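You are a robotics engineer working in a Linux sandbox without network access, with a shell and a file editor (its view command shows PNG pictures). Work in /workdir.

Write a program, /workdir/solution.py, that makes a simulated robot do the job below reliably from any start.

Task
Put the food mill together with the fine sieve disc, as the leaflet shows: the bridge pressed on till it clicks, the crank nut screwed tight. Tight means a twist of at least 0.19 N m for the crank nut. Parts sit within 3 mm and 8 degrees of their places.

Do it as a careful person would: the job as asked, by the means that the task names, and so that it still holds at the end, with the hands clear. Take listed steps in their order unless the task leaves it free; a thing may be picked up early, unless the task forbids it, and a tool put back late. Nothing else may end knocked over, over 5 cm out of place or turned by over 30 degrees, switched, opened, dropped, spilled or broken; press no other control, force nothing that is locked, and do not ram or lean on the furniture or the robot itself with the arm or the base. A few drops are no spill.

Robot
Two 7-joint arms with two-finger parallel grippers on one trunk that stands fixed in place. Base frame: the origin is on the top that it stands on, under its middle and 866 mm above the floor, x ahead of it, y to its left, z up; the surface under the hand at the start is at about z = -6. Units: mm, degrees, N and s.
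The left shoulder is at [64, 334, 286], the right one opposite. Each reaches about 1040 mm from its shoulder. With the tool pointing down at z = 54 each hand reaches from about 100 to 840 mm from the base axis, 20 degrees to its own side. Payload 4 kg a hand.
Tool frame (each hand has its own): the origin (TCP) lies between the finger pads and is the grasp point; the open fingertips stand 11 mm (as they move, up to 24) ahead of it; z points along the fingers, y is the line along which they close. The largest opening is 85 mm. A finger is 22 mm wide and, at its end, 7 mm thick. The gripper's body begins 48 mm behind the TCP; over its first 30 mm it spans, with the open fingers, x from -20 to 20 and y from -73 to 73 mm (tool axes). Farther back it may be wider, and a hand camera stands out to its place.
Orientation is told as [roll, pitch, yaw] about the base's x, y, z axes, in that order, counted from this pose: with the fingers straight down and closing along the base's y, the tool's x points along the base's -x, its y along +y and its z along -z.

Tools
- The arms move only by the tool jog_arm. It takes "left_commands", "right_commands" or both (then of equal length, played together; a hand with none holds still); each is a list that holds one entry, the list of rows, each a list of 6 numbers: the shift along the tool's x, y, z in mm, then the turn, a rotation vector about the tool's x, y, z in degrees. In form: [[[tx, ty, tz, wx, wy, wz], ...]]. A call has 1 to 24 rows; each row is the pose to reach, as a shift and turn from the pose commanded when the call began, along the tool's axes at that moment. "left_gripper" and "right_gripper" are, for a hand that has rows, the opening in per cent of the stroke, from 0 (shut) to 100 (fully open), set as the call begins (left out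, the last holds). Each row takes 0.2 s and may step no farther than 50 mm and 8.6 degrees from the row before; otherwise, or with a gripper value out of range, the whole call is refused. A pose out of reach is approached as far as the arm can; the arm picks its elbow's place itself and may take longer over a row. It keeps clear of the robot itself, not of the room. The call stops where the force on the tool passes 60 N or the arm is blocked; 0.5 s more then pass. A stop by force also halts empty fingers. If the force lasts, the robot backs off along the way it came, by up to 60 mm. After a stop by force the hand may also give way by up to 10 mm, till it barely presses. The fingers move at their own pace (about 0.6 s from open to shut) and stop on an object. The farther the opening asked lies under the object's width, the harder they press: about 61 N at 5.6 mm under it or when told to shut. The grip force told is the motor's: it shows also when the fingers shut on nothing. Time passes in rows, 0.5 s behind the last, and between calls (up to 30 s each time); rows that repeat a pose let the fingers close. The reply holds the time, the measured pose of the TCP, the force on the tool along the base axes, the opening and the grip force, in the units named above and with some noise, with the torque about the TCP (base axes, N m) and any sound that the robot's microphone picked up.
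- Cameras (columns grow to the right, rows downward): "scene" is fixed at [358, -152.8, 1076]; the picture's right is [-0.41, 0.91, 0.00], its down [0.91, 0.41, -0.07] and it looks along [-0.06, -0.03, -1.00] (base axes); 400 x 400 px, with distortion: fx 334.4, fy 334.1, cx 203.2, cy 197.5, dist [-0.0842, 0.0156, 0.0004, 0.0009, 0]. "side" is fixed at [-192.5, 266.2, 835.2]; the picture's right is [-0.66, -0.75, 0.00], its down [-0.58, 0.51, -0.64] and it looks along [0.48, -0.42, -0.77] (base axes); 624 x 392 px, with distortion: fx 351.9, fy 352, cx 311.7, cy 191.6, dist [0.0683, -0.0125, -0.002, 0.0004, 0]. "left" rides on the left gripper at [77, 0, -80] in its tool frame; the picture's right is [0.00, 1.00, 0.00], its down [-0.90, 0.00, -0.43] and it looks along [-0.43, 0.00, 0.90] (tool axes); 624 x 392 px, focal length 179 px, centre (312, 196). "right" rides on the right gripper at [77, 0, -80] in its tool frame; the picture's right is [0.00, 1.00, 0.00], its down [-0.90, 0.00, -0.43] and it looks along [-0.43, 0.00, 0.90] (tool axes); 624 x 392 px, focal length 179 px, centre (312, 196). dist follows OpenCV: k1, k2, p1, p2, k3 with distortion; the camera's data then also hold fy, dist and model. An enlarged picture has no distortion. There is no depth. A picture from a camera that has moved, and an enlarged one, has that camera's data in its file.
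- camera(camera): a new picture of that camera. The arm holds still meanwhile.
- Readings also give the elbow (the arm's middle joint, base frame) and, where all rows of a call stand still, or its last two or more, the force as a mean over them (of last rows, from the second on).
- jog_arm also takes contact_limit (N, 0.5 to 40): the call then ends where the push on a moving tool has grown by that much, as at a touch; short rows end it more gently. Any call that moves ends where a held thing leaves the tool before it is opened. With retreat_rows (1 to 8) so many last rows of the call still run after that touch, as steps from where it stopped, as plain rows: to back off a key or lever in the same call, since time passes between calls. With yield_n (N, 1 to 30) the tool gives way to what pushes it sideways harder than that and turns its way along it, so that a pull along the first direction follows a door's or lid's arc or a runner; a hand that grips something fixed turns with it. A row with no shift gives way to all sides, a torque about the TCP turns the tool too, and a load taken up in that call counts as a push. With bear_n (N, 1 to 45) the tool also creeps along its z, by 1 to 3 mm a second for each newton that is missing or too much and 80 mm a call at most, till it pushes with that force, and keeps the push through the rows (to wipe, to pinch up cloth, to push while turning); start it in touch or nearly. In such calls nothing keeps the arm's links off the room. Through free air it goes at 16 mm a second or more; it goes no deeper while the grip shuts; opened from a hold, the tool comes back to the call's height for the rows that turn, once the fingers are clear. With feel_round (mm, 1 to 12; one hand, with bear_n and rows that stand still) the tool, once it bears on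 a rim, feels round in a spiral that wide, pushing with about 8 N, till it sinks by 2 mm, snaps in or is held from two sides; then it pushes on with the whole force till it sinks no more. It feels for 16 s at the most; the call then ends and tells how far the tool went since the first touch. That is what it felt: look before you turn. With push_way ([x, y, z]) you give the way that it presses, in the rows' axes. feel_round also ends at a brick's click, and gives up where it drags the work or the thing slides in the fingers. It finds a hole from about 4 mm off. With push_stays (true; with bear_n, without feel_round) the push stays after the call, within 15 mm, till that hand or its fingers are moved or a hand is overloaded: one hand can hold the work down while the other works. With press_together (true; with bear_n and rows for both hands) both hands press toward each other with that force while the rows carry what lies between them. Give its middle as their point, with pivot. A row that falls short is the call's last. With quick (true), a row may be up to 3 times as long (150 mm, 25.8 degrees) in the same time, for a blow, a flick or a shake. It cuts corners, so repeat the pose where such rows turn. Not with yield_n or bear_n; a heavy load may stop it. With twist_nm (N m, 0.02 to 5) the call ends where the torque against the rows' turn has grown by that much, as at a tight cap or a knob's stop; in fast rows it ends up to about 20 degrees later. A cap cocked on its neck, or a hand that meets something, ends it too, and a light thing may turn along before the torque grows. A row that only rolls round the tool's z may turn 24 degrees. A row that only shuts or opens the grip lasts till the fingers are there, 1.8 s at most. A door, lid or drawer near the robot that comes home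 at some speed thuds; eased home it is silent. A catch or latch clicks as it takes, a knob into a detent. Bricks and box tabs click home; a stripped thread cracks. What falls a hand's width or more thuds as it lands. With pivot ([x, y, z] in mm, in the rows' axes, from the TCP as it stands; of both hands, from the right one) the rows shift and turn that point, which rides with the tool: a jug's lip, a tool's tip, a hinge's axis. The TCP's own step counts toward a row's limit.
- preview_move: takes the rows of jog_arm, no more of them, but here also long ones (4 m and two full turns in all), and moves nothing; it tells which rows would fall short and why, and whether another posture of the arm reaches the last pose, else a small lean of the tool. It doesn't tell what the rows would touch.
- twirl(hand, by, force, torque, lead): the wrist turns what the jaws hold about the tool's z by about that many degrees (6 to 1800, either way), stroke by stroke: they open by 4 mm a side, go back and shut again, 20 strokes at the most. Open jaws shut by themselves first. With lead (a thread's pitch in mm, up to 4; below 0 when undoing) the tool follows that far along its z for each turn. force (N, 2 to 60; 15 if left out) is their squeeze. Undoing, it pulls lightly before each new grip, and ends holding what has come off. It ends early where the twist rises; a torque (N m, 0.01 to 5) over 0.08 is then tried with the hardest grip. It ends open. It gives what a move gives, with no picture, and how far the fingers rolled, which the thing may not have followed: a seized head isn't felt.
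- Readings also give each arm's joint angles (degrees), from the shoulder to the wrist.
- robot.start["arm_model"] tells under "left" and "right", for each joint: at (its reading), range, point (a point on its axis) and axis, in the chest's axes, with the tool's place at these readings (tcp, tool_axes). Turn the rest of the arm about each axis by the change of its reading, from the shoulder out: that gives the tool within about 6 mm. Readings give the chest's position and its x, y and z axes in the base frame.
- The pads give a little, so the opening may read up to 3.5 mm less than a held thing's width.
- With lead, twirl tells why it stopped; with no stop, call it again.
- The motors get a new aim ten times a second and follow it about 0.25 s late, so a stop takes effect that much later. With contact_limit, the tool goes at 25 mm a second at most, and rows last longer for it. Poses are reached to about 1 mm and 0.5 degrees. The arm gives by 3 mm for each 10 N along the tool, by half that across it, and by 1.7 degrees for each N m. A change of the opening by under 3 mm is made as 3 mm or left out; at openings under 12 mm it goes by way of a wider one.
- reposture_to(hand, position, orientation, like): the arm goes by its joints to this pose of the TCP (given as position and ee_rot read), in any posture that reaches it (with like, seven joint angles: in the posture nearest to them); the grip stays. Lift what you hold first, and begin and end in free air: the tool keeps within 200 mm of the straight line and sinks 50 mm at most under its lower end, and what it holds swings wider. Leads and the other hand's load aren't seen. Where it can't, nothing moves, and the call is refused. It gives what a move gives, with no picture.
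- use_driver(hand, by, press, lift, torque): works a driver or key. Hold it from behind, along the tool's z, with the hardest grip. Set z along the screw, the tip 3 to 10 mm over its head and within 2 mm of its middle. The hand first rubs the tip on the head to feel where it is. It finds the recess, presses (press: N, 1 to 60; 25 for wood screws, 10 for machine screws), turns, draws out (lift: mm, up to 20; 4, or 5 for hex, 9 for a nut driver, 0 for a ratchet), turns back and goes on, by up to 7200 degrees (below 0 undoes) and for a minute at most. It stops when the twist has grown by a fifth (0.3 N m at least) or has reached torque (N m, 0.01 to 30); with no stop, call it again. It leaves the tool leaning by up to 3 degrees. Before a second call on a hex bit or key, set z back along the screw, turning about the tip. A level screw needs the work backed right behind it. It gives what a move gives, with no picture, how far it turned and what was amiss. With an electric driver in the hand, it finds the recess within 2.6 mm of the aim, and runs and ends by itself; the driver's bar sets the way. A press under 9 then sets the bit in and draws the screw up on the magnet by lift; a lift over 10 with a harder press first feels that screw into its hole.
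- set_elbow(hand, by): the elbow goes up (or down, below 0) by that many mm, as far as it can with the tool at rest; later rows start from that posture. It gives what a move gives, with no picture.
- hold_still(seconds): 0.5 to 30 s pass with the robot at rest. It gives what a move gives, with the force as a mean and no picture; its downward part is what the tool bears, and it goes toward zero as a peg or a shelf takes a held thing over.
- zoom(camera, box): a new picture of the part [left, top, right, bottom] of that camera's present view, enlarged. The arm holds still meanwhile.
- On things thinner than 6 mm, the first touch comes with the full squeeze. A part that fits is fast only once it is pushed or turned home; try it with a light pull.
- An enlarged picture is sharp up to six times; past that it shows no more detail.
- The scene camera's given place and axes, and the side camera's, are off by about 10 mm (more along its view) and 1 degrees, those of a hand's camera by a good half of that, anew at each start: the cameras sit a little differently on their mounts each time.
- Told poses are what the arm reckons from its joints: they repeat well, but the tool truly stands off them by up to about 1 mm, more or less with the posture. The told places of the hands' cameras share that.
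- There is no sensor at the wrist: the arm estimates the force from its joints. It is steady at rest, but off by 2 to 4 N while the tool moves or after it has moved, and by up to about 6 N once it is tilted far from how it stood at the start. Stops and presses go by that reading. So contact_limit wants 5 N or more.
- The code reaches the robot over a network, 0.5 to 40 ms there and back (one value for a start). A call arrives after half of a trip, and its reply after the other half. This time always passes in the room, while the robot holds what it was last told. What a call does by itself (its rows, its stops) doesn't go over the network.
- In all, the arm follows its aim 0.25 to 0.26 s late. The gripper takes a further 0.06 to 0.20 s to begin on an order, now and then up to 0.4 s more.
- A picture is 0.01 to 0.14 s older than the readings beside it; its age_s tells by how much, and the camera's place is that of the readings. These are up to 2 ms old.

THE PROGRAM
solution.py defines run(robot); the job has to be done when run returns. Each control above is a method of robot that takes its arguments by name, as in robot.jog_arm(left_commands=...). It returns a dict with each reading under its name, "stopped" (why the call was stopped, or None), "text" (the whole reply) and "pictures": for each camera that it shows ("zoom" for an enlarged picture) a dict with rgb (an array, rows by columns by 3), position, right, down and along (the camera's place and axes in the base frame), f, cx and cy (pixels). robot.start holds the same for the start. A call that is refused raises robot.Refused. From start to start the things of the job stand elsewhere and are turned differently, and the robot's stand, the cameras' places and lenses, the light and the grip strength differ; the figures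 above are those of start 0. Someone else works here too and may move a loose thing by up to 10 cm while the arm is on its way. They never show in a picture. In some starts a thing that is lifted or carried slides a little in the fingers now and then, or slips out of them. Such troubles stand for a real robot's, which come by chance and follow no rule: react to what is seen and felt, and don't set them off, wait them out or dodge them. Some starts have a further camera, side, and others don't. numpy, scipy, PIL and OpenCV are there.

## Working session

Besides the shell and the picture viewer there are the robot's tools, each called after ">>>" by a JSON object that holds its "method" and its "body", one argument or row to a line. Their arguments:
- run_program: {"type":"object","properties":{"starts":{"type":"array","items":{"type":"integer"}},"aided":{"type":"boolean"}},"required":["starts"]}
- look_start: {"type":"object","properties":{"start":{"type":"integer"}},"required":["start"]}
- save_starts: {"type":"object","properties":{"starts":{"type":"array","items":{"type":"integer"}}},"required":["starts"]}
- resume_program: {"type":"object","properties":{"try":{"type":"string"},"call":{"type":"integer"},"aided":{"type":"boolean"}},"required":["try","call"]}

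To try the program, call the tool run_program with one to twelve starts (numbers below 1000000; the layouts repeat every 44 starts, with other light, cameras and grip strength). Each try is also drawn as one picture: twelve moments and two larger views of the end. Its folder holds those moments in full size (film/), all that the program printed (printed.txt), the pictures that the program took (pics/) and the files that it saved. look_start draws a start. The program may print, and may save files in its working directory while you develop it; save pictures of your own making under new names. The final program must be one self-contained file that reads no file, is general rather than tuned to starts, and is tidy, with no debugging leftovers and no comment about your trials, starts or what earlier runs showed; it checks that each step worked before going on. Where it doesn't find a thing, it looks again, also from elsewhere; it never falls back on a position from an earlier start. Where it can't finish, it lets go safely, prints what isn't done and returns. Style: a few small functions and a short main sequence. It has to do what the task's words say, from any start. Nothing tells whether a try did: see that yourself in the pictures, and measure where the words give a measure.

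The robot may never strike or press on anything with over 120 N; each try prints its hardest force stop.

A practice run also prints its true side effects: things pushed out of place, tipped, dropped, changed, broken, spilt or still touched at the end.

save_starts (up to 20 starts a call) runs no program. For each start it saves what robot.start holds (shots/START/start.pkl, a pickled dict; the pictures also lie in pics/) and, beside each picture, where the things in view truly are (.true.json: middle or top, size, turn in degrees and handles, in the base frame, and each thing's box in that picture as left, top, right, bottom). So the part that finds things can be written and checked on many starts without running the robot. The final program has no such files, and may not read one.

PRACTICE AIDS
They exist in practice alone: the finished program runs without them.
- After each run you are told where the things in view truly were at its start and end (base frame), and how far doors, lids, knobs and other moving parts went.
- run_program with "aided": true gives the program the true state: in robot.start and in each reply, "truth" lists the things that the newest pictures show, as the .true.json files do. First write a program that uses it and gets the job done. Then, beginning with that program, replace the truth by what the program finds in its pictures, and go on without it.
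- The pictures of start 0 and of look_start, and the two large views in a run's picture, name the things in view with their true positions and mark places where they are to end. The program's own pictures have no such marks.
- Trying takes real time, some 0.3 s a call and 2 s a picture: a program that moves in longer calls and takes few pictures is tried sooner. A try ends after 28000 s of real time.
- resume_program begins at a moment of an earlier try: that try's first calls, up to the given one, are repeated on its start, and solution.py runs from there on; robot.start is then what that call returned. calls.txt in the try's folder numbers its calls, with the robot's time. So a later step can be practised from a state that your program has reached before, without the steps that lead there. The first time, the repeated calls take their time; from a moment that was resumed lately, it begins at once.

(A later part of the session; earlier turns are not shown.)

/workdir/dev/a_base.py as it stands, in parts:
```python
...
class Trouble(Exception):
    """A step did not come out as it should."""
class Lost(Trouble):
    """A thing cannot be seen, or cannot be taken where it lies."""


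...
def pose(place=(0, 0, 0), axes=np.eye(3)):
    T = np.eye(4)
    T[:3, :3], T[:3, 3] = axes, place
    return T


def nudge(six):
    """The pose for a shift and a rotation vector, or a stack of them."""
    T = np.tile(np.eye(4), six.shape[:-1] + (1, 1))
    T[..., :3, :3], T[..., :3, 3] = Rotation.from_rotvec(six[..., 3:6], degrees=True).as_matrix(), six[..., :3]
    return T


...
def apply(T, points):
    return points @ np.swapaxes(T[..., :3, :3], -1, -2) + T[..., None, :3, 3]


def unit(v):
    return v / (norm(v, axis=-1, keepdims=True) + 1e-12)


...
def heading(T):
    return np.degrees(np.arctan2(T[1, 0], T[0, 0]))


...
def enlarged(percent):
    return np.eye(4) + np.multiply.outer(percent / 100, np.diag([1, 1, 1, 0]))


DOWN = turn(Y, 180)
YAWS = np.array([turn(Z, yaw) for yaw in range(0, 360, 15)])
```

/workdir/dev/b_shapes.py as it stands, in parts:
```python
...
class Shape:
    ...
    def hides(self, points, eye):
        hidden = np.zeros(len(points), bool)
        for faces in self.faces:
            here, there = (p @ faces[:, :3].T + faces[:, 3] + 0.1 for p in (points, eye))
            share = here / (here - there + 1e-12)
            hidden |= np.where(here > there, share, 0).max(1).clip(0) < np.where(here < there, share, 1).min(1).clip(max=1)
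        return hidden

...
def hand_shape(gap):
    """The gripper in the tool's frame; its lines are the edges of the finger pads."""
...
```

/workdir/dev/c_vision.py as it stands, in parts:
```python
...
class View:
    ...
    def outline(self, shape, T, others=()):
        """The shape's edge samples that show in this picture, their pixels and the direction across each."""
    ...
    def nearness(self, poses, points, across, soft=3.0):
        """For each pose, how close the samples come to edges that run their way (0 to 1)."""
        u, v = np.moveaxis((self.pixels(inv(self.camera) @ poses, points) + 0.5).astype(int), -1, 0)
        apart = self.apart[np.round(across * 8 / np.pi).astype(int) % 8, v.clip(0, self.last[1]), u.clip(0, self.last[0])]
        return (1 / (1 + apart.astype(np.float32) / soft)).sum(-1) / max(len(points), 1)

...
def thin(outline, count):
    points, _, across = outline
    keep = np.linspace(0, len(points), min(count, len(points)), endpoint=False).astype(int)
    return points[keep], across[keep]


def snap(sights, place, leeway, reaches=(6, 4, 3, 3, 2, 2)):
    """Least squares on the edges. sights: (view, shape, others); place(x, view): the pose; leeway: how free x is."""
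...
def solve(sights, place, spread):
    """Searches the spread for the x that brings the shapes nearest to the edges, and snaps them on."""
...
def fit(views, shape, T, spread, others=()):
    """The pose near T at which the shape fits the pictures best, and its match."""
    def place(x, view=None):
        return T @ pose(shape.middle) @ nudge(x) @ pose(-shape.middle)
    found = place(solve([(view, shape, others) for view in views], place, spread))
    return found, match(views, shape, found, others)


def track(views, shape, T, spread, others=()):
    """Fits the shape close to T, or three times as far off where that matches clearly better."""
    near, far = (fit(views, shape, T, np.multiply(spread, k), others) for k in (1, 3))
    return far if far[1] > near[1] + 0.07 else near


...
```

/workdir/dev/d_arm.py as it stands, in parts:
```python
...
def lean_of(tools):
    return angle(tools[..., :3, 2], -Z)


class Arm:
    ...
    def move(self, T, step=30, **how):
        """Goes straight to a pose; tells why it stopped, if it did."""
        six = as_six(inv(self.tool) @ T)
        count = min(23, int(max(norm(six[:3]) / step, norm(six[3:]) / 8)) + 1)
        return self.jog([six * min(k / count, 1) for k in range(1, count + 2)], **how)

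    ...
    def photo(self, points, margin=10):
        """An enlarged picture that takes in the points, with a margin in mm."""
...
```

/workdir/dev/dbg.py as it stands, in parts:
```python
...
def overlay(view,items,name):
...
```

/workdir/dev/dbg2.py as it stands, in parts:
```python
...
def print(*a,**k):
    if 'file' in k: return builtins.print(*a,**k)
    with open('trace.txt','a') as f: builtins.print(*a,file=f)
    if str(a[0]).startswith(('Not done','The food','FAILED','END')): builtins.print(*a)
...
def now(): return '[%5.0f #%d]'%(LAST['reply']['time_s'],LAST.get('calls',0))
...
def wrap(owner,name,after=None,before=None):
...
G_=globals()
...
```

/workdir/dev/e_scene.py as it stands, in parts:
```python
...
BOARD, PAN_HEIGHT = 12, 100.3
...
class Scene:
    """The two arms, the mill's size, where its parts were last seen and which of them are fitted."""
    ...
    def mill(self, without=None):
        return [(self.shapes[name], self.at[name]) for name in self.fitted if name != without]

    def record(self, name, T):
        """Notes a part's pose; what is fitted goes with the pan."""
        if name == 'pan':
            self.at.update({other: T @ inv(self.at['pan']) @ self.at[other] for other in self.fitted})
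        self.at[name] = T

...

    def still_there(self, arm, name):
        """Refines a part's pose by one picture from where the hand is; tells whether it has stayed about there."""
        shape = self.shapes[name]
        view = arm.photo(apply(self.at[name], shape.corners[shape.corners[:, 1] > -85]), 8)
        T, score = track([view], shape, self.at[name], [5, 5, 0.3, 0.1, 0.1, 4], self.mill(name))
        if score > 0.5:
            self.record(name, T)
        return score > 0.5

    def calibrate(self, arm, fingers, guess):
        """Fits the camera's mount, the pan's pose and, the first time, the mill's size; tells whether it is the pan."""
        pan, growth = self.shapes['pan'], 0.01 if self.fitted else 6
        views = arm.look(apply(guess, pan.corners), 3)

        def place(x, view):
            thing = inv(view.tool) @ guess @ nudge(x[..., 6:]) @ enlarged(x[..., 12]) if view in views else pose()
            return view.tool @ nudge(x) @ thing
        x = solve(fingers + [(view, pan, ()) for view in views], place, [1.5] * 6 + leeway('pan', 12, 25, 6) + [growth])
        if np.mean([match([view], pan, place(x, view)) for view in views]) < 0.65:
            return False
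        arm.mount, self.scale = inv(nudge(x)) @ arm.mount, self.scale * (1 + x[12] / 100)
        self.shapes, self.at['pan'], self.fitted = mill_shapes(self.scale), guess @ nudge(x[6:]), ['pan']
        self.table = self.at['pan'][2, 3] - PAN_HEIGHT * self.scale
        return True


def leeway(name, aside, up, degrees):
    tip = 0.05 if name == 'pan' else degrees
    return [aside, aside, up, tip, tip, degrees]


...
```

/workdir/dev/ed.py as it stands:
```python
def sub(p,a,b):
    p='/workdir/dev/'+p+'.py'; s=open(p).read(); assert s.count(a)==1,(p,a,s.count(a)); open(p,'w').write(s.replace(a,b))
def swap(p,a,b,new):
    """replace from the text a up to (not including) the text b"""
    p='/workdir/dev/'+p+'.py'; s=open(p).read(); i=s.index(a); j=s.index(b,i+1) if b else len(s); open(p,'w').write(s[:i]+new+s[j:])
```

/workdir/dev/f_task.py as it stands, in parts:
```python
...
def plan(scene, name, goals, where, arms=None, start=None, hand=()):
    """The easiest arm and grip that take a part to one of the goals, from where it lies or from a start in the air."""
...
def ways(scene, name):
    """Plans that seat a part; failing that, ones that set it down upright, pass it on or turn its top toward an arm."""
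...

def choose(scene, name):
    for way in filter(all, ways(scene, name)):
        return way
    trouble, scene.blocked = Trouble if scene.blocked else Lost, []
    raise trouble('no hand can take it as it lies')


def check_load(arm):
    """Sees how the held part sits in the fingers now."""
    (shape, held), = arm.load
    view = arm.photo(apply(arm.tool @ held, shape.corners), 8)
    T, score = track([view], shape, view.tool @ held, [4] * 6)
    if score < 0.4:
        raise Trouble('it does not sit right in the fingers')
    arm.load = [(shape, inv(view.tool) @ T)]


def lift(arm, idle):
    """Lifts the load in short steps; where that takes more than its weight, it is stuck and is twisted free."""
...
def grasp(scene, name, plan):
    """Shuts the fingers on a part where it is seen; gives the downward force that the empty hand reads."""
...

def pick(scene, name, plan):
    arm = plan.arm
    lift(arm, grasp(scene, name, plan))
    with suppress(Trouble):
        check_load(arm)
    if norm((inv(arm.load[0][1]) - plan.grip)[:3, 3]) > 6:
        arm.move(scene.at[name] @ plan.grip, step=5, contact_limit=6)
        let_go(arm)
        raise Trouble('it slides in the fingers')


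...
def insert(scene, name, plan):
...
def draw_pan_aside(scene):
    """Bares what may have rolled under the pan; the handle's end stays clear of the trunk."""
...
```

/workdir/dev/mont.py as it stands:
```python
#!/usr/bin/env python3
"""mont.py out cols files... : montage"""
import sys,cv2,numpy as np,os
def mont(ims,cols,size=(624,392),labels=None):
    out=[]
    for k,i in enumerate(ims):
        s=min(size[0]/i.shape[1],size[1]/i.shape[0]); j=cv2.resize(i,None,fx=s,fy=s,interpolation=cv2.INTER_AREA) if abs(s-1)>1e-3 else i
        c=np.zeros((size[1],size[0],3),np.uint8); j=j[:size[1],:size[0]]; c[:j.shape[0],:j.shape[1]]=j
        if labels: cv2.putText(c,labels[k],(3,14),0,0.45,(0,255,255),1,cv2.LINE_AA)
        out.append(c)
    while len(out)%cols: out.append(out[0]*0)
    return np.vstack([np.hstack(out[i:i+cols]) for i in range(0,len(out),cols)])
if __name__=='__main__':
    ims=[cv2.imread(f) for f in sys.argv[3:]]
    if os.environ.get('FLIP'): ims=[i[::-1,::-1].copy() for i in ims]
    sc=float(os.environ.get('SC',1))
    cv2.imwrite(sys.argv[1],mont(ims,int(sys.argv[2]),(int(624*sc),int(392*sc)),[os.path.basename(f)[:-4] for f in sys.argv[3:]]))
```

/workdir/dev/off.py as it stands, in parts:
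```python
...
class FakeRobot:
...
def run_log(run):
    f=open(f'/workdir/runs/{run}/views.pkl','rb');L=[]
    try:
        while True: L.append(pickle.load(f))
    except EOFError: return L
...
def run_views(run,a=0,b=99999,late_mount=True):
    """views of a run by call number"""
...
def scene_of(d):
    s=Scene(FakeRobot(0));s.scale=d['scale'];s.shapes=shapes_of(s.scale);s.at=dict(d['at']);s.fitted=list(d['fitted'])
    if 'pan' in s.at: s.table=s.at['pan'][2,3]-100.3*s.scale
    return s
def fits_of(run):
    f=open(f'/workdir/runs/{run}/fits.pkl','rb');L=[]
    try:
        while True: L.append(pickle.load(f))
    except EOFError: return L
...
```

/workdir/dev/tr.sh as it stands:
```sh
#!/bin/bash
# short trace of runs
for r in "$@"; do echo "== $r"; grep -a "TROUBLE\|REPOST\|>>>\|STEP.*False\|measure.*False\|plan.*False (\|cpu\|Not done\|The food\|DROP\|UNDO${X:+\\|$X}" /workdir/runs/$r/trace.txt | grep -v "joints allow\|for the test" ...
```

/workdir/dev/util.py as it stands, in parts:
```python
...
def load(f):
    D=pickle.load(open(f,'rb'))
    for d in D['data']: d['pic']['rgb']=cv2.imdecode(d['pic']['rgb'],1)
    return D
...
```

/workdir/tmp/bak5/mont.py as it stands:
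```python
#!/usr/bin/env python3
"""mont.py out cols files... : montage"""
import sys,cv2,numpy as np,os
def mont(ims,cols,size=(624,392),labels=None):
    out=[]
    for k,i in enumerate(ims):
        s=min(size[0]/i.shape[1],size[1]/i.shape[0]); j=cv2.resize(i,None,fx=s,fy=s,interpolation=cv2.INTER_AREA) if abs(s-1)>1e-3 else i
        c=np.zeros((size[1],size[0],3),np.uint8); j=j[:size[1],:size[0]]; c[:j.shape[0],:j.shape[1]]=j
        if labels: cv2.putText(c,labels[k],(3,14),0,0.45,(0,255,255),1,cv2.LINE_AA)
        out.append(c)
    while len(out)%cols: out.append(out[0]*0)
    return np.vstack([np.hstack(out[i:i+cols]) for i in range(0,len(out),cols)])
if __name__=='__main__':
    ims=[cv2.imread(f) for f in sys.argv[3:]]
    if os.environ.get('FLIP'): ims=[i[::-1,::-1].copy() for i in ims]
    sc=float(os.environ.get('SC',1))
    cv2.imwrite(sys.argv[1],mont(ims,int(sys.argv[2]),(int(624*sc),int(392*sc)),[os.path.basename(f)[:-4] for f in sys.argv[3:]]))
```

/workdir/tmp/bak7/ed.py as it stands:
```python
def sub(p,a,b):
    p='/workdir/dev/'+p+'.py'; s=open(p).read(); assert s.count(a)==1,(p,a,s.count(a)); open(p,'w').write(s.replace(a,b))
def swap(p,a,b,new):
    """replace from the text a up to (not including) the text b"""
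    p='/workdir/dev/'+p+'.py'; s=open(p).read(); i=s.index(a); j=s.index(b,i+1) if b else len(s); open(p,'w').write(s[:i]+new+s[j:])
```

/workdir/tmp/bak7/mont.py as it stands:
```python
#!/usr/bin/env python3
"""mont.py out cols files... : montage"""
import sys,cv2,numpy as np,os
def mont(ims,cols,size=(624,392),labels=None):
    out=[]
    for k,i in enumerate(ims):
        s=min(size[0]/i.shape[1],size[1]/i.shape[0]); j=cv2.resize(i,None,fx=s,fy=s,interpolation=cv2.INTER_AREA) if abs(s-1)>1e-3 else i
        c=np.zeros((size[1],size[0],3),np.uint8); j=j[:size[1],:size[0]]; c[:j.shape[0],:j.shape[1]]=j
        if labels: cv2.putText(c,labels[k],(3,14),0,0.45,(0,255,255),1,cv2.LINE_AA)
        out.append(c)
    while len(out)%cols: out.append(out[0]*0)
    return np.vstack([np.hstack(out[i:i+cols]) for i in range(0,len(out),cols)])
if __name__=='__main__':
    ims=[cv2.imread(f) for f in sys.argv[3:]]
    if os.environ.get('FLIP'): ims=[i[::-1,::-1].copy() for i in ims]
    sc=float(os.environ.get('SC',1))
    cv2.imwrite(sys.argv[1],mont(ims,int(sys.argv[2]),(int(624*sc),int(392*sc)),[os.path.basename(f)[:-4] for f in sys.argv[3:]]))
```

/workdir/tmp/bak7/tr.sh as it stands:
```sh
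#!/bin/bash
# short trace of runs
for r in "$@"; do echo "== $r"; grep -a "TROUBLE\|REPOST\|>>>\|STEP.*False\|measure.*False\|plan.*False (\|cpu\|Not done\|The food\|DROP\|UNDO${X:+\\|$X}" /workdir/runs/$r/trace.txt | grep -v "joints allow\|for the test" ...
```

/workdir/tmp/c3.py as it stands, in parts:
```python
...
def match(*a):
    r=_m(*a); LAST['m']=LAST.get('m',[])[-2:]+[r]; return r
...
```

View /workdir/tmp/a.png

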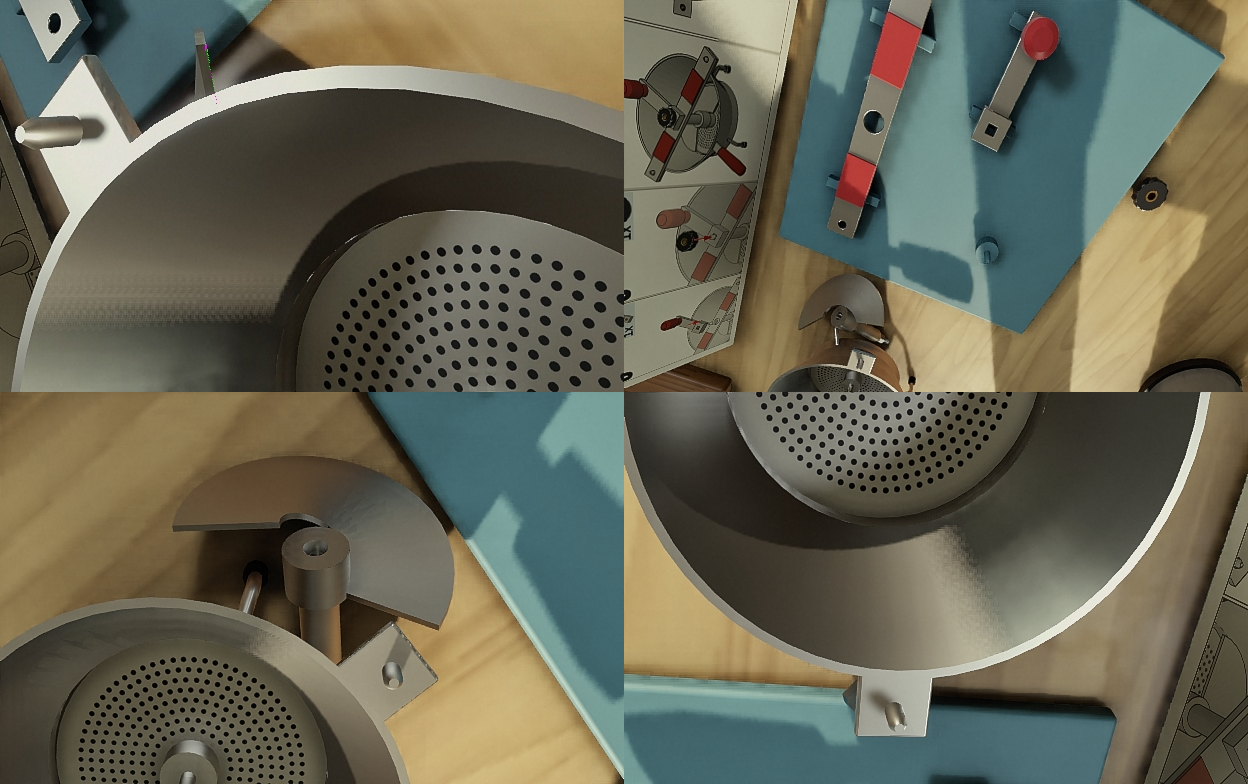

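```bash
cd /workdir; python3 - <<'E'
import sys; sys.path.insert(0,'dev')
from ed import *
swap('e_scene',"    def still_there","    def calibrate",'''    def still_there(self, arm, name):
        """Refines a part's pose by one picture from where the hand is; false if that shows it is gone."""
        shape, T, others = self.shapes[name], self.at[name], self.mill(name)
        view = arm.photo(apply(T, shape.corners[shape.corners[:, 1] > -85]), 8)
        if name not in self.fitted and len(view.outline(shape, T, others)[0]) < 0.5 * len(view.outline(shape, T)[0]):
            return True
        T, score = track([view], shape, T, [5, 5, 0.3, 0.1, 0.1, 4], others)
        if score > 0.5:
            self.record(name, T)
        return score > 0.5

''')
swap('f_task',"def choose","def check_load",'''def choose(scene, name):
    for way in filter(all, ways(scene, name)):
        return way
    scene.blocked = []
    if norm((scene.at[name] - scene.at['pan'])[:2, 3]) < 180:
        draw_pan_aside(scene)
    raise Trouble('no hand can take it as it lies')


''')
sub('f_task','''def pick(scene, name, plan):
    arm = plan.arm
    lift(arm, grasp(scene, name, plan))
''','''def draw_out(scene, arm):
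    """Draws a load on the table sideways, the shortest way, till nothing of the mill is over it or the hand."""
    (load, held), = arm.load
    points = apply(arm.tool, np.r_[apply(held, load.corners[::3]), hand_shape(arm.gap).corners])
    clear = (far * way for far in range(0, 120, 10) for way in YAWS[:, :3, 0]
             if not any(shape.hides(apply(inv(T), points + far * way), 1e4 * Z).any() for shape, T in scene.mill()))
    shift = next(clear, 0 * X)
    if shift.any() and points[:, 2].min() < scene.table + BOARD + 8:
        arm.move(pose(shift + 10 * unit(shift) + 5 * Z) @ arm.tool, step=5, contact_limit=8)


def pick(scene, name, plan):
    arm, idle = plan.arm, grasp(scene, name, plan)
    draw_out(scene, arm)
    lift(arm, idle)
''')
sub('a_base','"""A thing cannot be seen, or cannot be taken where it lies."""','"""A thing is nowhere to be seen."""')
E
cat >> dev/dbg2.py <<'E'
wrap(G_,'draw_out',lambda r,s,a:norm((a.tool-LAST['dt'])[:3,3])>2 and print(now(),'>>> drawn out',(a.tool-LAST['dt'])[:3,3].round(1)),lambda s,a:LAST.__setitem__('dt',a.tool))
E
python3 dev/res.py 047_start104 164 2 4; sed -n 164,166p runs/047_start104/calls.txt | cut -c1-100
```

```text
164 400.5 s zoom
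165 403.6 s jog_arm
166 404.6 s jog_arm
```

>>> {"method": "resume_program", "body": {
  "try": "047_start104",
  "call": 164
}}

```text
start 104: the program ran to its end; ended at 1069 s after 254 calls; force stops 0; side effects: none; picture: runs/048_start104/film.png
truly, at the start (base frame, mm): food mill pan middle [347.0, 76.0, 43.0], turned -96.0 degrees; fine sieve disc middle [290.0, 388.0, 18.0], turned 110.0 degrees; mill paddle middle [352.0, -115.0, 43.0], turned -122.0 degrees; mill crank middle [319.0, -246.0, 31.0], turned -99.0 degrees; mill bridge middle [411.0, -198.0, 15.0], turned -99.0 degrees; crank nut middle [176.0, -200.0, -3.0], turned 78.0 degrees; food mill leaflet middle [597.0, -138.0, 123.0], turned -100.0 degrees; nutcracker lever middle [742.0, 181.0, 217.0], turned to -0.0 degrees (shut 0.0, open 62.0); nut mill crank middle [716.0, -230.0, 87.0], turned to 0.0 degrees (shut 0.0, open 360.0); food mill right board middle [333.0, -185.0, 10.0], turned -99.0 degrees; food mill left board middle [406.0, 351.0, -4.0], turned -97.0 degrees; coarse sieve disc middle [476.0, 400.0, 18.0], turned -97.0 degrees; nutcracker middle [709.0, 187.0, 31.0], turned -99.0 degrees; hazelnut cup middle [253.0, -382.0, 28.0], turned -129.0 degrees; muesli bowl middle [428.0, -538.0, 18.0], turned 81.0 degrees
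truly, at the end (base frame, mm): food mill pan middle [348.0, 76.0, 43.0], turned -96.0 degrees; fine sieve disc middle [391.0, 72.0, 32.0], turned 40.0 degrees; mill paddle middle [391.0, 83.0, 67.0], turned 0.0 degrees; mill crank middle [311.0, -266.0, 31.0], turned -100.0 degrees; mill bridge middle [391.0, 72.0, 90.0], turned 84.0 degrees; crank nut middle [176.0, -200.0, -3.0], turned 78.0 degrees; food mill leaflet middle [597.0, -138.0, 123.0], turned -100.0 degrees; oat cup middle [227.0, -540.0, 28.0], turned -129.0 degrees; muesli bowl middle [428.0, -538.0, 18.0], turned 81.0 degrees; food mill right board middle [327.0, -206.0, 10.0], turned -100.0 degrees; nutcracker lever middle [742.0, 181.0, 217.0], turned to -0.0 degrees (shut 0.0, open 62.0); hazelnut cup middle [253.0, -382.0, 28.0], turned -129.0 degrees; oat flaker crank middle [656.0, -605.0, 87.0], turned to 0.0 degrees (shut 0.0, open 360.0)
truly, parts that move: nutcracker lever turns from 0 (shut) to 62 (open) degrees: -0 at the start, -0 to -0 on the way, -0 at the end; nut mill crank turns from 0 (shut) to 360 (open) degrees: 0 at the start, 0 to 0 on the way, 0 at the end; oat flaker crank turns from 0 (shut) to 360 (open) degrees: 0 at the start, 0 to 0 on the way, 0 at the end; citrus press lever turns from 0 (shut) to 65 (open) degrees: -0 at the start, -0 to -0 on the way, -0 at the end
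END
```

```bash
cd /workdir; ls runs | tail -3; X="plan\|picked\|lowered\|STEP" W=200 bash dev/tr.sh 048_start104; grep -n "def draw_out" dev/f_task.py
```

```text
047_start170
047_start90
048_start104
== 048_start104
[ 410 #173] measure paddle False
[ 467 #189] measure paddle False
[ 478 #195] measure paddle False
[ 487 #201] measure paddle False
[ 524 #207] measure paddle False
[ 534 #213] measure paddle False
[ 544 #219] measure paddle False
[ 644 #244] plan paddle False ('right', ([-43.4, -2.4, 11. ]), 'lean 44/26 cost 9.2', '[414.2 -19.9 27.4] up[-0.67 0.58 -0.46] h47.0', '->', '[370. 0. 280.] up[0. 1. 0.] h0.0')
[ 644 #244] plan paddle True ('left', ([ 0. , 0. , 53.5]), 'lean 118/0 cost 0.2', '[414.2 -19.9 27.4] up[-0.67 0.58 -0.46] h47.0', '->', '[390. 69.9 34.3] up[0. 0.] h0.0')
[ 679 #252] >>> drawn out [-30.4 -26.8 6.3]
[ 684 #257] picked paddle 4.3 of 1.9 slid [ 0.6 -3.5 1.2 2.7 -1.8 -2. ]
[ 735 #284] lowered -0.3 off [ 0.3 -0.1 -0.3 -0. -0. 0.3] F [ 0. -0.5 1.6]
[ 750 #294] STEP put in the paddle True
[ 901 #330] plan bridge True ('right', ([ 0. , -0. , 18.6]), 'lean 2/0 cost 0.1', '[ 403.3 -218.6 13. ] up[-2.1 0. ] h80.2', '->', '[389.8 71.9 87.2] up[0. 0.] h84.2')
[ 934 #345] picked bridge 24.8 of 24.4 slid [ 0.6 0.3 0. 3.5 -0. -0.1]
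[ 954 #357] lowered 0.4 off [-0. -0.5 0.4 -0.7 -0.2 -0. ] F [-0.6 -0.2 0.6]
[ 968 #367] TROUBLE it does not sit right 
[ 989 #379] plan bridge True ('left', ([-0. , 0. , 18.6]), 'lean 2/0 cost 0.0', '[390.2 73.4 87.2] up[ 1.7 -0. ] h83.8', '->', '[390.6 69.9 87.8] up[0. 0.] h-96.0')
[ 1030 #393] picked bridge 24.4 of 24.4 slid [-1.2 0.1 0.8 -1.7 -0.2 0.2]
[ 1055 #408] lowered -0.9 off [ 0.1 0.6 -0.9 -0.2 0.6 0.1] F [ 1. -0.8 0.7]
[ 1069 #418] STEP put on the bridge True
cpu 515
190:def draw_out(scene, arm):
```

View /workdir/runs/048_start104/film.png

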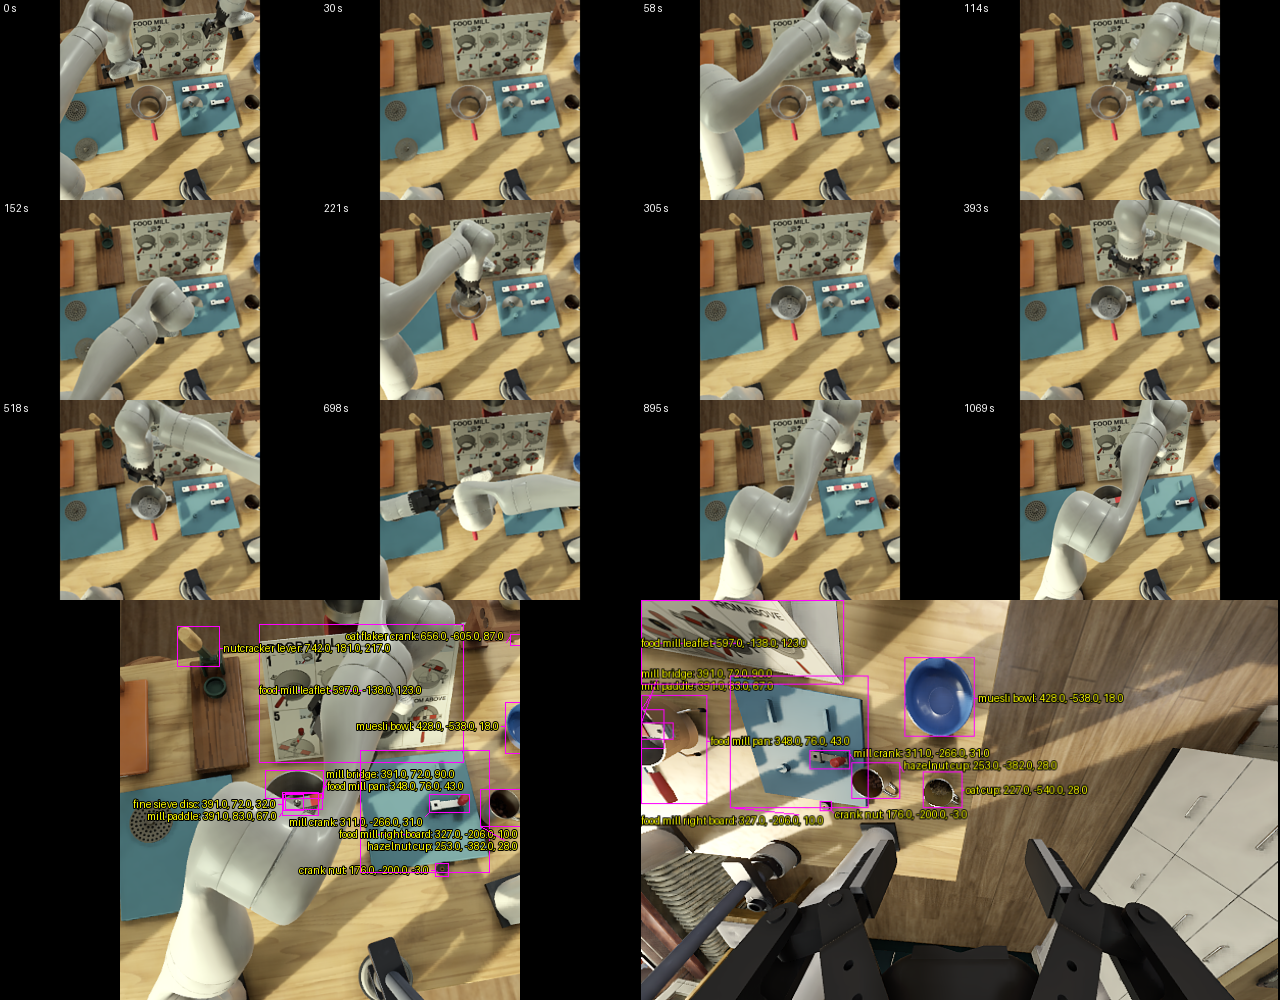

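```bash
cd /workdir; grep -a " pan \| bridge 0" runs/048_start104/trace.txt | sed 's/  */ /g' | cut -c1-140 | tail -42
```

```text
 fit [ 639 #241] review pan 0.66 [390. 69.9 86.8] up[ 0.4 -0.3] h-96.0 d [ 2.3 0.8 -0.9 0. -0. 0.3]
 fit [ 719 #275] still_there pan 0.78 [390.4 72.5 86.6] up[ 0.3 -0.3] h-96.1 d [-2.7 0.1 -0.3 0. 0.1 -0.1]
 fit [ 726 #279] still_there pan 0.82 [390.6 72.7 86.2] up[ 0.4 -0.4] h-96.3 d [-0.2 0.2 -0.4 -0.1 0.1 -0.3]
 fit [ 750 #294] review pan 0.81 [389.8 71.9 86.4] up[ 0.4 -0.4] h-95.8 d [ 0.9 -0.7 0.3 0. 0. 0.5]
 fit [ 922 #337] still_there bridge 0.97 [ 404.4 -218.5 12.9] up[-2.2 0.1] h80.2 d [ 0.3 -1.1 -0.1 -0.1 0. -0.1]
 fit [ 934 #345] check_load bridge 0.92 [ 404.2 -218.3 41.8] up[ 1.3 -0.1] h80.2 d [ 0.6 0.3 0. 3.5 -0. -0.1]
 fit [ 940 #349] still_there pan 0.96 [390.6 72.9 86.8] up[ 0.3 -0.4] h-96.1 d [-1.1 0.7 0.4 0.1 -0.1 -0.3]
 fit [ 940 #350] check_load bridge 0.91 [390. 71.7 188.1] up[-3.7 0.4] h84.1 d [-0.1 -0.6 -3.8 -3.9 -0.1 0. ]
 fit [ 945 #352] check_load bridge 0.92 [391.1 72. 126.4] up[-1.6 0.4] h84.2 d [-0.4 -0.1 -0.9 -1.3 0.3 0.2]
 fit [ 945 #353] still_there pan 0.93 [390.7 72.9 86.7] up[ 0.3 -0.4] h-96.2 d [-0.1 0. -0.2 0.1 -0. -0.1]
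 fit [ 968 #367] review pan 0.63 [390.4 70. 86.9] up[ 0.2 -0.3] h-95.9 d [ 3. 0. 0.2 0. -0. 0.3]
 fit [ 968 #367] review bridge 0.83 [391. 73. 87.] up[-3. 1.4] h83.9 d [ 0.1 -0.4 -0.4 -3. 1. 0.1]
 fit [ 989 #379] review pan 0.53 [390.6 69.9 87. ] up[ 0.2 -0.3] h-96.0 d [ 0.1 0.2 0.2 0. -0. -0.1]
 fit [ 1018 #385] still_there bridge 0.93 [390.3 72.1 87.4] up[ 1.7 -0.1] h83.9 d [-1.3 -0.2 0.2 -0. -0. 0.1]
 fit [ 1030 #393] check_load bridge 0.84 [389.5 72.4 117. ] up[0.2 0.4] h84.0 d [-1.2 0.1 0.8 -1.7 -0.2 0.2]
 fit [ 1039 #398] still_there pan 0.94 [390.2 72.3 86.9] up[ 0.3 -0.3] h-96.2 d [-2.4 -0.7 -0.2 -0.1 0. -0.2]
 fit [ 1039 #399] check_load bridge 0.83 [390.5 69.4 191.1] up[-3.2 0.9] h-96.4 d [ 0.1 0.2 -1. 3.4 -0.5 -0.3]
 fit [ 1044 #401] check_load bridge 0.85 [389.8 73.4 127.5] up[ 3.1 -1.7] h-95.6 d [-0.2 -0.4 0.1 -3.4 1.1 0.3]
 fit [ 1044 #402] still_there pan 0.89 [390.3 72.6 86.5] up[ 0.4 -0.3] h-96.3 d [-0.3 0.1 -0.4 -0.1 -0.1 -0.1]
 fit [ 1069 #418] review pan 0.85 [390. 71.9 86.3] up[ 0.3 -0.3] h-96.3 d [ 0.8 -0.3 -0.2 0. -0. 0. ]
 fit [ 1069 #418] review bridge 0.94 [389.7 72.4 86.9] up[ 2.8 -0.4] h-96.2 d [ 0.2 -0.6 -0.4 -2.7 0.1 0.1]
```

```bash
cd /workdir; cat > tmp/c5.py <<'E'
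exec(open('/workdir/dev/off.py').read())
run='048_start104'
F=[f for f in fits_of(run) if f['name']=='pan' and f['by']=='review']
ims=[]
for f in F:
    V=run_views(run,f['nos'][0],f['nos'][-1]); views=[V[n] for n in f['nos']]; sc=scene_of(views[0].d); sh=sc.shapes['pan']
    others=sc.mill('pan')+([(sc.shapes['bridge'],sc.at['bridge'])] if f['nos'][0]>360 else [])
    good=pose((390.3,72.4,86.6),f['T'][:3,:3])
    sp=leeway('pan',4,1.5,8)
    print(f['nos'],views[0].arm.side,'%.2f'%f['score'],f['T'][:3,3].round(1),[round(match([v],sh,f['T'],others),2) for v in views],'good',[round(match([v],sh,good,others),2) for v in views],
      [(T[:3,3].round(1),round(s,2)) for T,s in [fit([v],sh,good,sp,others) for v in views]])
    for T in (f['T'],good): print('   near',[round(float(v.nearness(T[None],*thin(v.outline(sh,T,others),110))[0]),3) for v in views])
    if f['nos'][-1] in (367,379): ims.append(np.hstack([overlay(v,[(sh,f['T'],others)],None) for v in views]))
cv2.imwrite('tmp/a.png',np.vstack(ims))
E
python3 tmp/c5.py | sed 's/np.float64//g; s/array//g; s/  */ /g'
```

```text
[238, 241] right 0.66 [390. 69.9 86.8] [(0.5), (0.82)] good [(0.91), (0.33)] [(([390.9, 72.7, 88.1]), (0.9)), (([390. , 69.7, 87.3]), (0.83))]
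 near [0.677, 0.83]
 near [0.813, 0.601]
[291, 294] left 0.81 [389.8 71.9 86.4] [(0.74), (0.75)] good [(0.77), (0.74)] [(([390.1, 72.7, 87.7]), (0.77)), (([389.7, 71.6, 87.1]), (0.75))]
 near [0.736, 0.773]
 near [0.747, 0.706]
[364, 367] right 0.63 [390.4 70. 86.9] [(0.4), (0.86)] good [(0.87), (0.33)] [(([390.8, 73.4, 88. ]), (0.89)), (([390.4, 69.9, 87.1]), (0.87))]
 near [0.658, 0.857]
 near [0.754, 0.63]
[376, 379] right 0.53 [390.6 69.9 87. ] [(0.4), (0.85)] good [(0.89), (0.37)] [(([390.7, 73.4, 88.4]), (0.89)), (([390.6, 69.8, 87.1]), (0.87))]
 near [0.618, 0.852]
 near [0.736, 0.64]
[415, 418] left 0.85 [390. 71.9 86.3] [(0.87), (0.84)] good [(0.88), (0.82)] [(([389.8, 72.6, 87.5]), (0.87)), (([390.2, 71.3, 87.3]), (0.86))]
 near [0.804, 0.796]
 near [0.786, 0.737]
```

View /workdir/tmp/a.png

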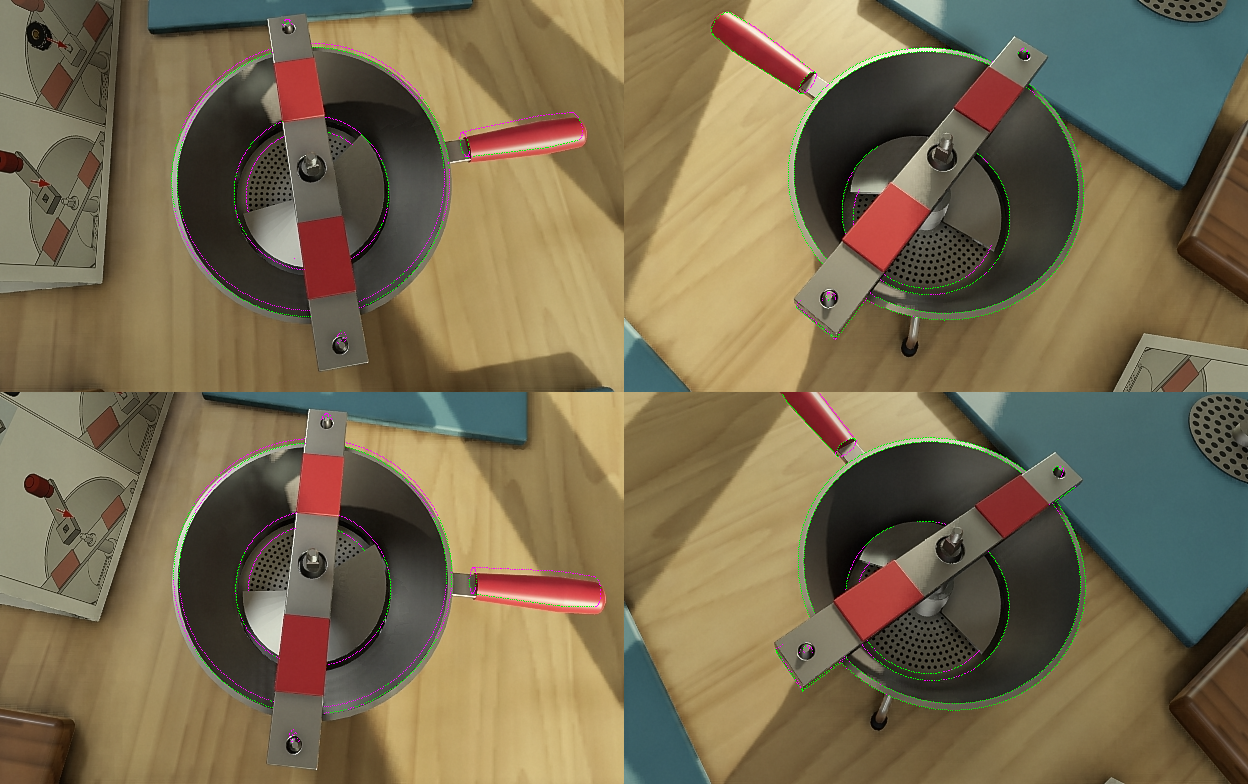

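```bash
cd /workdir; cat > tmp/c6.py <<'E'
# disagreement between review views, old against new calibration
import os; os.environ['OMP_NUM_THREADS']=os.environ['OPENBLAS_NUM_THREADS']='1'
exec(open('/workdir/dev/off.py').read())
cv2.setNumThreads(1)
def one(run):
    F=[f for f in fits_of(run) if f['by']=='calibrate']; L=run_log(run); st=int(run[9:])
    if not F or 'told' not in L[0] or not os.path.exists(f'/workdir/runs/{run}/v%04d.pkl'%L[0]['no']): return None
    side={d['no']:d['side'] for d in L[::-1]}
    sc=Scene(FakeRobot(0)); M={}; info=[]
    for sd in ('right','left'):
        f=next(f for f in F if side[f['nos'][0]]==sd)
        V={**run_views(run,0,20,False),**run_views(run,f['nos'][0],f['nos'][-1],False)}; views=[V[n] for n in f['nos']]
        sights=[(v,hand_shape(v.gap),()) for v in V.values() if 'sight_fingers' in v.d['by'] and v.arm.side==sd]
        arm=views[0].arm; arm.mount=arm.told_mount; arm.look=lambda *a:views
        for v in views+[s[0] for s in sights]: v.arm=arm
        arm.mount = inv(nudge(solve(sights, lambda x, view: view.tool @ nudge(x), [18,18,27, 0.3, 0.3, 0.3]))) @ arm.mount
        ok=sc.calibrate(arm,sights,sc.at.get('pan',f['T0'])); M[sd]=arm.mount
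        info.append([(int(heading(v.tool@DOWN)),int(lean_of(v.tool))) for v in views])
    D={'left':[],'right':[]}
    for r in [run]+(['048_start104'] if st==104 else []):
      for f in [f for f in fits_of(r) if f['name']=='pan' and f['by']=='review'][:5]:
        V=run_views(r,f['nos'][0],f['nos'][-1]); views=[V[n] for n in f['nos']]; s2=scene_of(views[0].d); sd=views[0].arm.side; d=[]
        for new in (0,1):
            for v in views: v.arm.mount=M[sd] if new else v.arm.mount
            sh=(sc if new else s2).shapes['pan']
            P=[fit([v],sh,f['T'],[5,5,.1,.05,.05,1],s2.mill('pan'))[0][:2,3] for v in views]; d.append(norm(P[0]-P[1]))
        D[sd].append(d)
    return '%3d '%st+' | '.join('%s %s'%(i,np.mean(D[k],0).round(1) if D[k] else '') for k,i in zip(('right','left'),info)),D['left']+D['right']
from multiprocessing import Pool
runs=[os.path.basename(os.path.dirname(f)) for f in sorted(glob.glob('/workdir/runs/0[34]*/trace.txt')) if 'STEP find the pan True' in open(f).read() and os.path.exists(f[:-9]+'fits.pkl')]
A=[]
with Pool(2) as P:
    for r in P.imap(one,runs):
        if r: print(r[0],flush=True); A+=r[1]
print(np.mean(A,0),np.percentile(A,90,axis=0))
E
time python3 tmp/c6.py
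```

```text
 13 [(-59, 0), (120, 14), (-4, 29)]  | [(104, 0), (-120, 15), (-15, 15)] [0.1 0.2]
 20 [(-60, 0), (136, 15), (30, 15)] [0.3 0.1] | [(75, 0), (-105, 14), (0, 15)] 
 35 [(-60, 0), (136, 14), (30, 14)] [1.1 0.4] | [(74, 0), (-105, 15), (0, 15)] 
 61 [(-135, 0), (74, 15), (-15, 14)] [0.8 0.5] | [(90, 0), (-121, 14), (-15, 14)] 
 62 [(-60, 0), (121, 15), (-4, 30)] [0.3 0.3] | [(89, 0), (-121, 15), (-15, 14)] [0.5 0.6]
 65 [(-60, 0), (136, 14), (-4, 29)]  | [(89, 0), (-120, 14), (-15, 14)] [0.3 0.4]
 83 [(-60, 0), (136, 14), (-4, 30)] [0.6 0.6] | [(89, 0), (-105, 15), (-33, 29)] [0.3 0.3]
105 [(-59, 0), (136, 15), (14, 15)] [1.1 0.4] | [(89, 0), (-120, 15), (-15, 15)] 
109 [(-60, 0), (121, 14), (-4, 30)] [0.7 0.3] | [(90, 0), (-120, 15), (-15, 15)] [0.3 0.5]
 79 [(-59, 0), (136, 15), (30, 14)] [0.4 0.4] | [(75, 0), (-136, 15), (-30, 15)] [0.3 0.2]
 84 [(-44, 0), (120, 14), (14, 15)]  | [(90, 0), (-105, 14), (17, 29)] [0.4 0.5]
 95 [(-59, 0), (135, 14), (-3, 29)] [1.5 0.5] | [(104, 0), (-120, 14), (-15, 14)] [0.1 0.3]
 96 [(-74, 0), (105, 15), (-18, 29)]  | [(105, 0), (-135, 15), (-15, 14)] [0.5 0.7]
104 [(-60, 0), (136, 14), (-18, 29)] [3.1 2.3] | [(90, 0), (-121, 15), (-15, 14)] [0.5 2.8]
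114 [(-60, 0), (105, 15), (0, 29)] [2.4 1.1] | [(89, 0), (-120, 14), (-15, 14)] [0.5 1.3]
157 [(-60, 0), (121, 14), (-4, 29)] [0.4 0.5] | [(90, 0), (-105, 15), (-17, 29)] [0.2 0.4]
170 [(-59, 0), (121, 14), (11, 29)]  | [(104, 0), (-105, 14), (0, 14)] [0.4 0.7]
 90 [(-59, 0), (120, 14), (11, 30)] [1.  0.4] | [(89, 0), (-120, 14), (-15, 15)] [0.2 1.3]
[0.74 0.74] [1.5 1.8]
real	2m21.916s
user	4m22.885s
sys	0m1.005s
```

```bash
cd /workdir; grep -a "calibrate" runs/047_start104/trace.txt | sed 's/  */ /g' | cut -c1-220; python3 - <<'E'
s=open('/workdir/tmp/c6.py').read()
s=s.replace("""        ok=sc.calibrate(arm,sights,sc.at.get('pan',f['T0'])); M[sd]=arm.mount
""","""        ok=sc.calibrate(arm,sights,sc.at.get('pan',f['T0'])); M[sd]=[arm.mount]; m0=arm.mount
        for growth,tilt,rep in ((.01,.03,1),(3,.03,1),(3,.5,1),(3,.03,3)):
            arm.mount=m0; pan=sc.shapes['pan']; guess=sc.at['pan']
            def place(x, view):
                thing = inv(view.tool) @ guess @ nudge(x[..., 6:]) @ enlarged(x[..., 12]) if view in views else pose()
                return view.tool @ nudge(x) @ thing
            x=snap(sights+[(v,pan,()) for v in views]*rep,place,[5,5,5,1,1,1,5,5,5,tilt,tilt,2,growth],(8,8,8,6,6,6,4,4,3,3,2,2))
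            M[sd].append(inv(nudge(x))@m0)
            if st in (104,90,114): print(st,sd,x.round(2),[round(match([v],s_,place(x,v)),2) for v,s_,_ in sights+[(v,pan,()) for v in views]])
""").replace("for new in (0,1):","for new in range(6):").replace("M[sd] if new","M[sd][new-1] if new").replace("[:5]:","[:3]:").replace("'%s %s'%(i,","'%s'%(")
open('/workdir/tmp/c7.py','w').write(s)
E
time python3 tmp/c7.py | sed 's/np.float64//g; s/  */ /g'
```

```text
 fit [ 124 #61] calibrate pan 0.85 [390.4 72.5 82.2] up[ 0.1 -0. ] h-96.1 d [ 1.4 2.2 3.1 -0.1 -0. 0.2]
[ 124 #61] calibrate right True scale 0.951 table -11.0 mount [ 1.67 -0.55 -4.44 0.67 -0.61 0.22] [390. 72. 84.4] up[ 0.1 -0. ] h-96.1 [0.97 1. 0.99]
 fit [ 153 #74] calibrate pan 0.52 [388.7 72.3 91. ] up[ 0.1 -0. ] h-96.0 d [-0.1 -1.4 6.6 -0. 0. 0.1]
[ 153 #74] calibrate left True scale 0.939 table -6.1 mount [-3.37 2.45 -5.1 -0.15 -0.16 0.16] [388.8 72.4 88. ] up[ 0.1 -0. ] h-96.1 [0.95 1. 0.99]
 13 | [0.1 0.2 0.2 0.1 0.1 0.4]
 20 [0.3 0.1 0.1 0.1 0.1 0.1] | 
 35 [1.1 0.4 0.4 0.4 0.4 0.2] | 
 61 [0.8 0.6 0.6 0.5 0.5 0.4] | 
 62 [0.3 0.3 0.3 0.3 0.3 0.3] | [0.5 0.6 0.6 0.4 0.5 0.3]
 65 | [0.2 0.4 0.4 0.2 0.1 0.5]
 83 [0.6 0.6 0.6 0.6 0.9 0.8] | [0.3 0.3 0.2 0.3 0.2 0.2]
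105 [1.1 0.4 0.4 0.4 0.6 0.9] | 
109 | [0.3 0.5 0.5 0.6 0.7 0.7]
 79 [0.4 0.4 0.4 0.4 0.4 0.4] | [0.3 0.2 0.3 0.3 0.4 0.2]
 84 | [0.3 0.3 0.5 1.3 1.3 1.3]
 95 [1.5 0.4 0.4 0.4 0.8 0.6] | [0.1 0.3 0.3 0.2 0.2 0.3]
 96 | [0.5 0.7 0.7 0.3 0.5 0.5]
104 [3. 2.3 2.4 2. 2.3 2.2] | [0.5 3.3 2.4 1.2 1.4 1.1]
114 [2.1 0.8 0.7 0.8 0.7 0.8] | [0.5 1.2 1.2 1.1 1.2 1.5]
157 [0.3 0.3 0.3 0.3 0.3 0.4] | [0.3 0.5 0.5 0.6 0.6 0.4]
170 | [0.4 0.7 0.6 0.2 0.2 0.4]
 90 [1. 0.4 0.4 0.4 0.3 0.4] | [0.2 1.3 1.4 0.2 0.2 0.2]
104 right [-0. -0. 0.01 -0. 0. -0. 0.01 -0. 0.01 -0. -0. -0. 0. ] [(0.97), (1.0), (0.99), (0.89), (0.9), (0.8)]
104 right [-0. -0. 0.01 -0. -0. -0. 0. 0. -0. -0. -0. -0. 0.01] [(0.97), (1.0), (0.99), (0.89), (0.9), (0.8)]
104 right [-0. -0. 0.01 -0. -0. -0.01 -0.01 0.03 -0.07 -0.05 -0.01 -0. 0.03] [(0.97), (1.0), (0.99), (0.89), (0.9), (0.8)]
104 right [-0. -0. 0.01 -0. 0. -0.02 0.01 0. 0. -0.01 -0. -0.02 0.01] [(0.97), (1.0), (0.99), (0.89), (0.9), (0.8)]
104 left [-0. -0.01 0.01 -0. 0. -0.02 0.01 0. 0.02 -0.01 -0. -0.02 -0. ] [(0.94), (1.0), (0.99), (0.9), (0.89), (0.81)]
104 left [ 0.05 -0.01 -0.18 0.05 0.3 -0. -0.33 -0.69 3.34 -0.01 -0. 0.03 -1.15] [(0.95), (1.0), (0.99), (0.9), (0.88), (0.82)]
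104 left [ 0.05 -0. -0.19 0.06 0.32 0.02 -0.4 -0.61 3.56 -0.27 -0.09 0.04 -1.22] [(0.95), (1.0), (0.99), (0.9), (0.89), (0.83)]
104 left [ 0.04 -0.01 -0.17 0.04 0.27 -0.02 -0.29 -0.61 2.98 -0.03 -0.01 0. -1.03] [(0.95), (1.0), (0.99), (0.9), (0.88), (0.82)]
90 right [-0. 0. 0. -0. 0. 0. 0. -0. 0.01 0. 0. 0. -0. ] [(1.0), (1.0), (0.99), (0.91), (0.91), (0.82)]
90 right [-0. 0. 0. -0. 0. 0. 0. -0.01 0.02 0. 0. -0. -0. ] [(1.0), (1.0), (0.99), (0.91), (0.91), (0.82)]
90 right [ 0. 0. -0. -0. 0.01 0. 0.04 -0.06 0.16 0.06 0.04 -0. -0.06] [(1.0), (1.0), (0.99), (0.91), (0.91), (0.82)]
90 right [-0. 0. 0. 0. -0. 0.01 -0.01 0. -0.03 0.01 0.01 0.01 0.01] [(1.0), (1.0), (0.98), (0.91), (0.91), (0.82)]
90 left [ 0. -0. -0.01 -0. -0. -0. 0.01 -0. -0.02 0.01 0. 0. -0. ] [(1.0), (1.0), (0.96), (0.88), (0.92), (0.85)]
90 left [ 0.02 0. -0.1 0.02 0.15 0.01 -0.22 -0.3 1.61 0.01 0. 0.01 -0.56] [(1.0), (1.0), (0.96), (0.88), (0.92), (0.85)]
90 left [ 0.02 0. -0.1 0.02 0.15 0. -0.2 -0.34 1.58 0.11 0.04 0.01 -0.55] [(1.0), (1.0), (0.96), (0.88), (0.91), (0.85)]
90 left [ 0.02 0. -0.07 0.03 0.16 0.01 -0.23 -0.32 1.7 0.02 0.01 0.01 -0.57] [(1.0), (1.0), (0.96), (0.88), (0.92), (0.85)]
114 right [ 0. 0. -0. 0. 0. 0. 0. -0. -0. -0. 0.01 0. -0. ] [(1.0), (1.0), (0.98), (0.9), (0.9), (0.79)]
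114 right [ 0. -0. -0.01 0. 0. 0. 0.01 -0.01 0.02 -0. 0.01 0. -0.01] [(1.0), (1.0), (0.98), (0.9), (0.9), (0.79)]
114 right [ 0. -0. -0.01 0. 0.01 -0. 0.05 -0.01 0.06 -0.02 0.12 -0.01 -0.03] [(1.0), (1.0), (0.98), (0.9), (0.89), (0.79)]
114 right [-0. 0. -0.02 0. 0. -0. 0.01 -0.01 0.02 -0. 0.02 -0. -0.02] [(1.0), (1.0), (0.98), (0.9), (0.9), (0.79)]
114 left [ 0. -0. -0.01 -0. 0. -0.01 0.01 0. -0.01 -0. 0. -0.01 -0. ] [(0.99), (1.0), (0.97), (0.89), (0.91), (0.83)]
114 left [ 0.04 -0. -0.19 0.04 0.29 -0.01 -0.36 -0.64 3.27 -0. 0. -0.01 -1.09] [(0.99), (1.0), (0.97), (0.89), (0.91), (0.84)]
114 left [ 0.04 -0. -0.19 0.04 0.29 -0.01 -0.34 -0.63 3.23 -0.02 0.03 -0.01 -1.08] [(0.99), (1.0), (0.97), (0.89), (0.91), (0.84)]
114 left [ 0.04 -0. -0.2 0.04 0.32 -0.01 -0.38 -0.7 3.55 -0. 0. -0.01 -1.18] [(0.99), (1.0), (0.97), (0.89), (0.91), (0.84)]
[0.71 0.74 0.72 0.6 0.68 0.71] [1.52 1.88 1.88 1.31 1.56 1.52]
real	5m33.717s
user	10m25.673s
sys	0m1.141s
```

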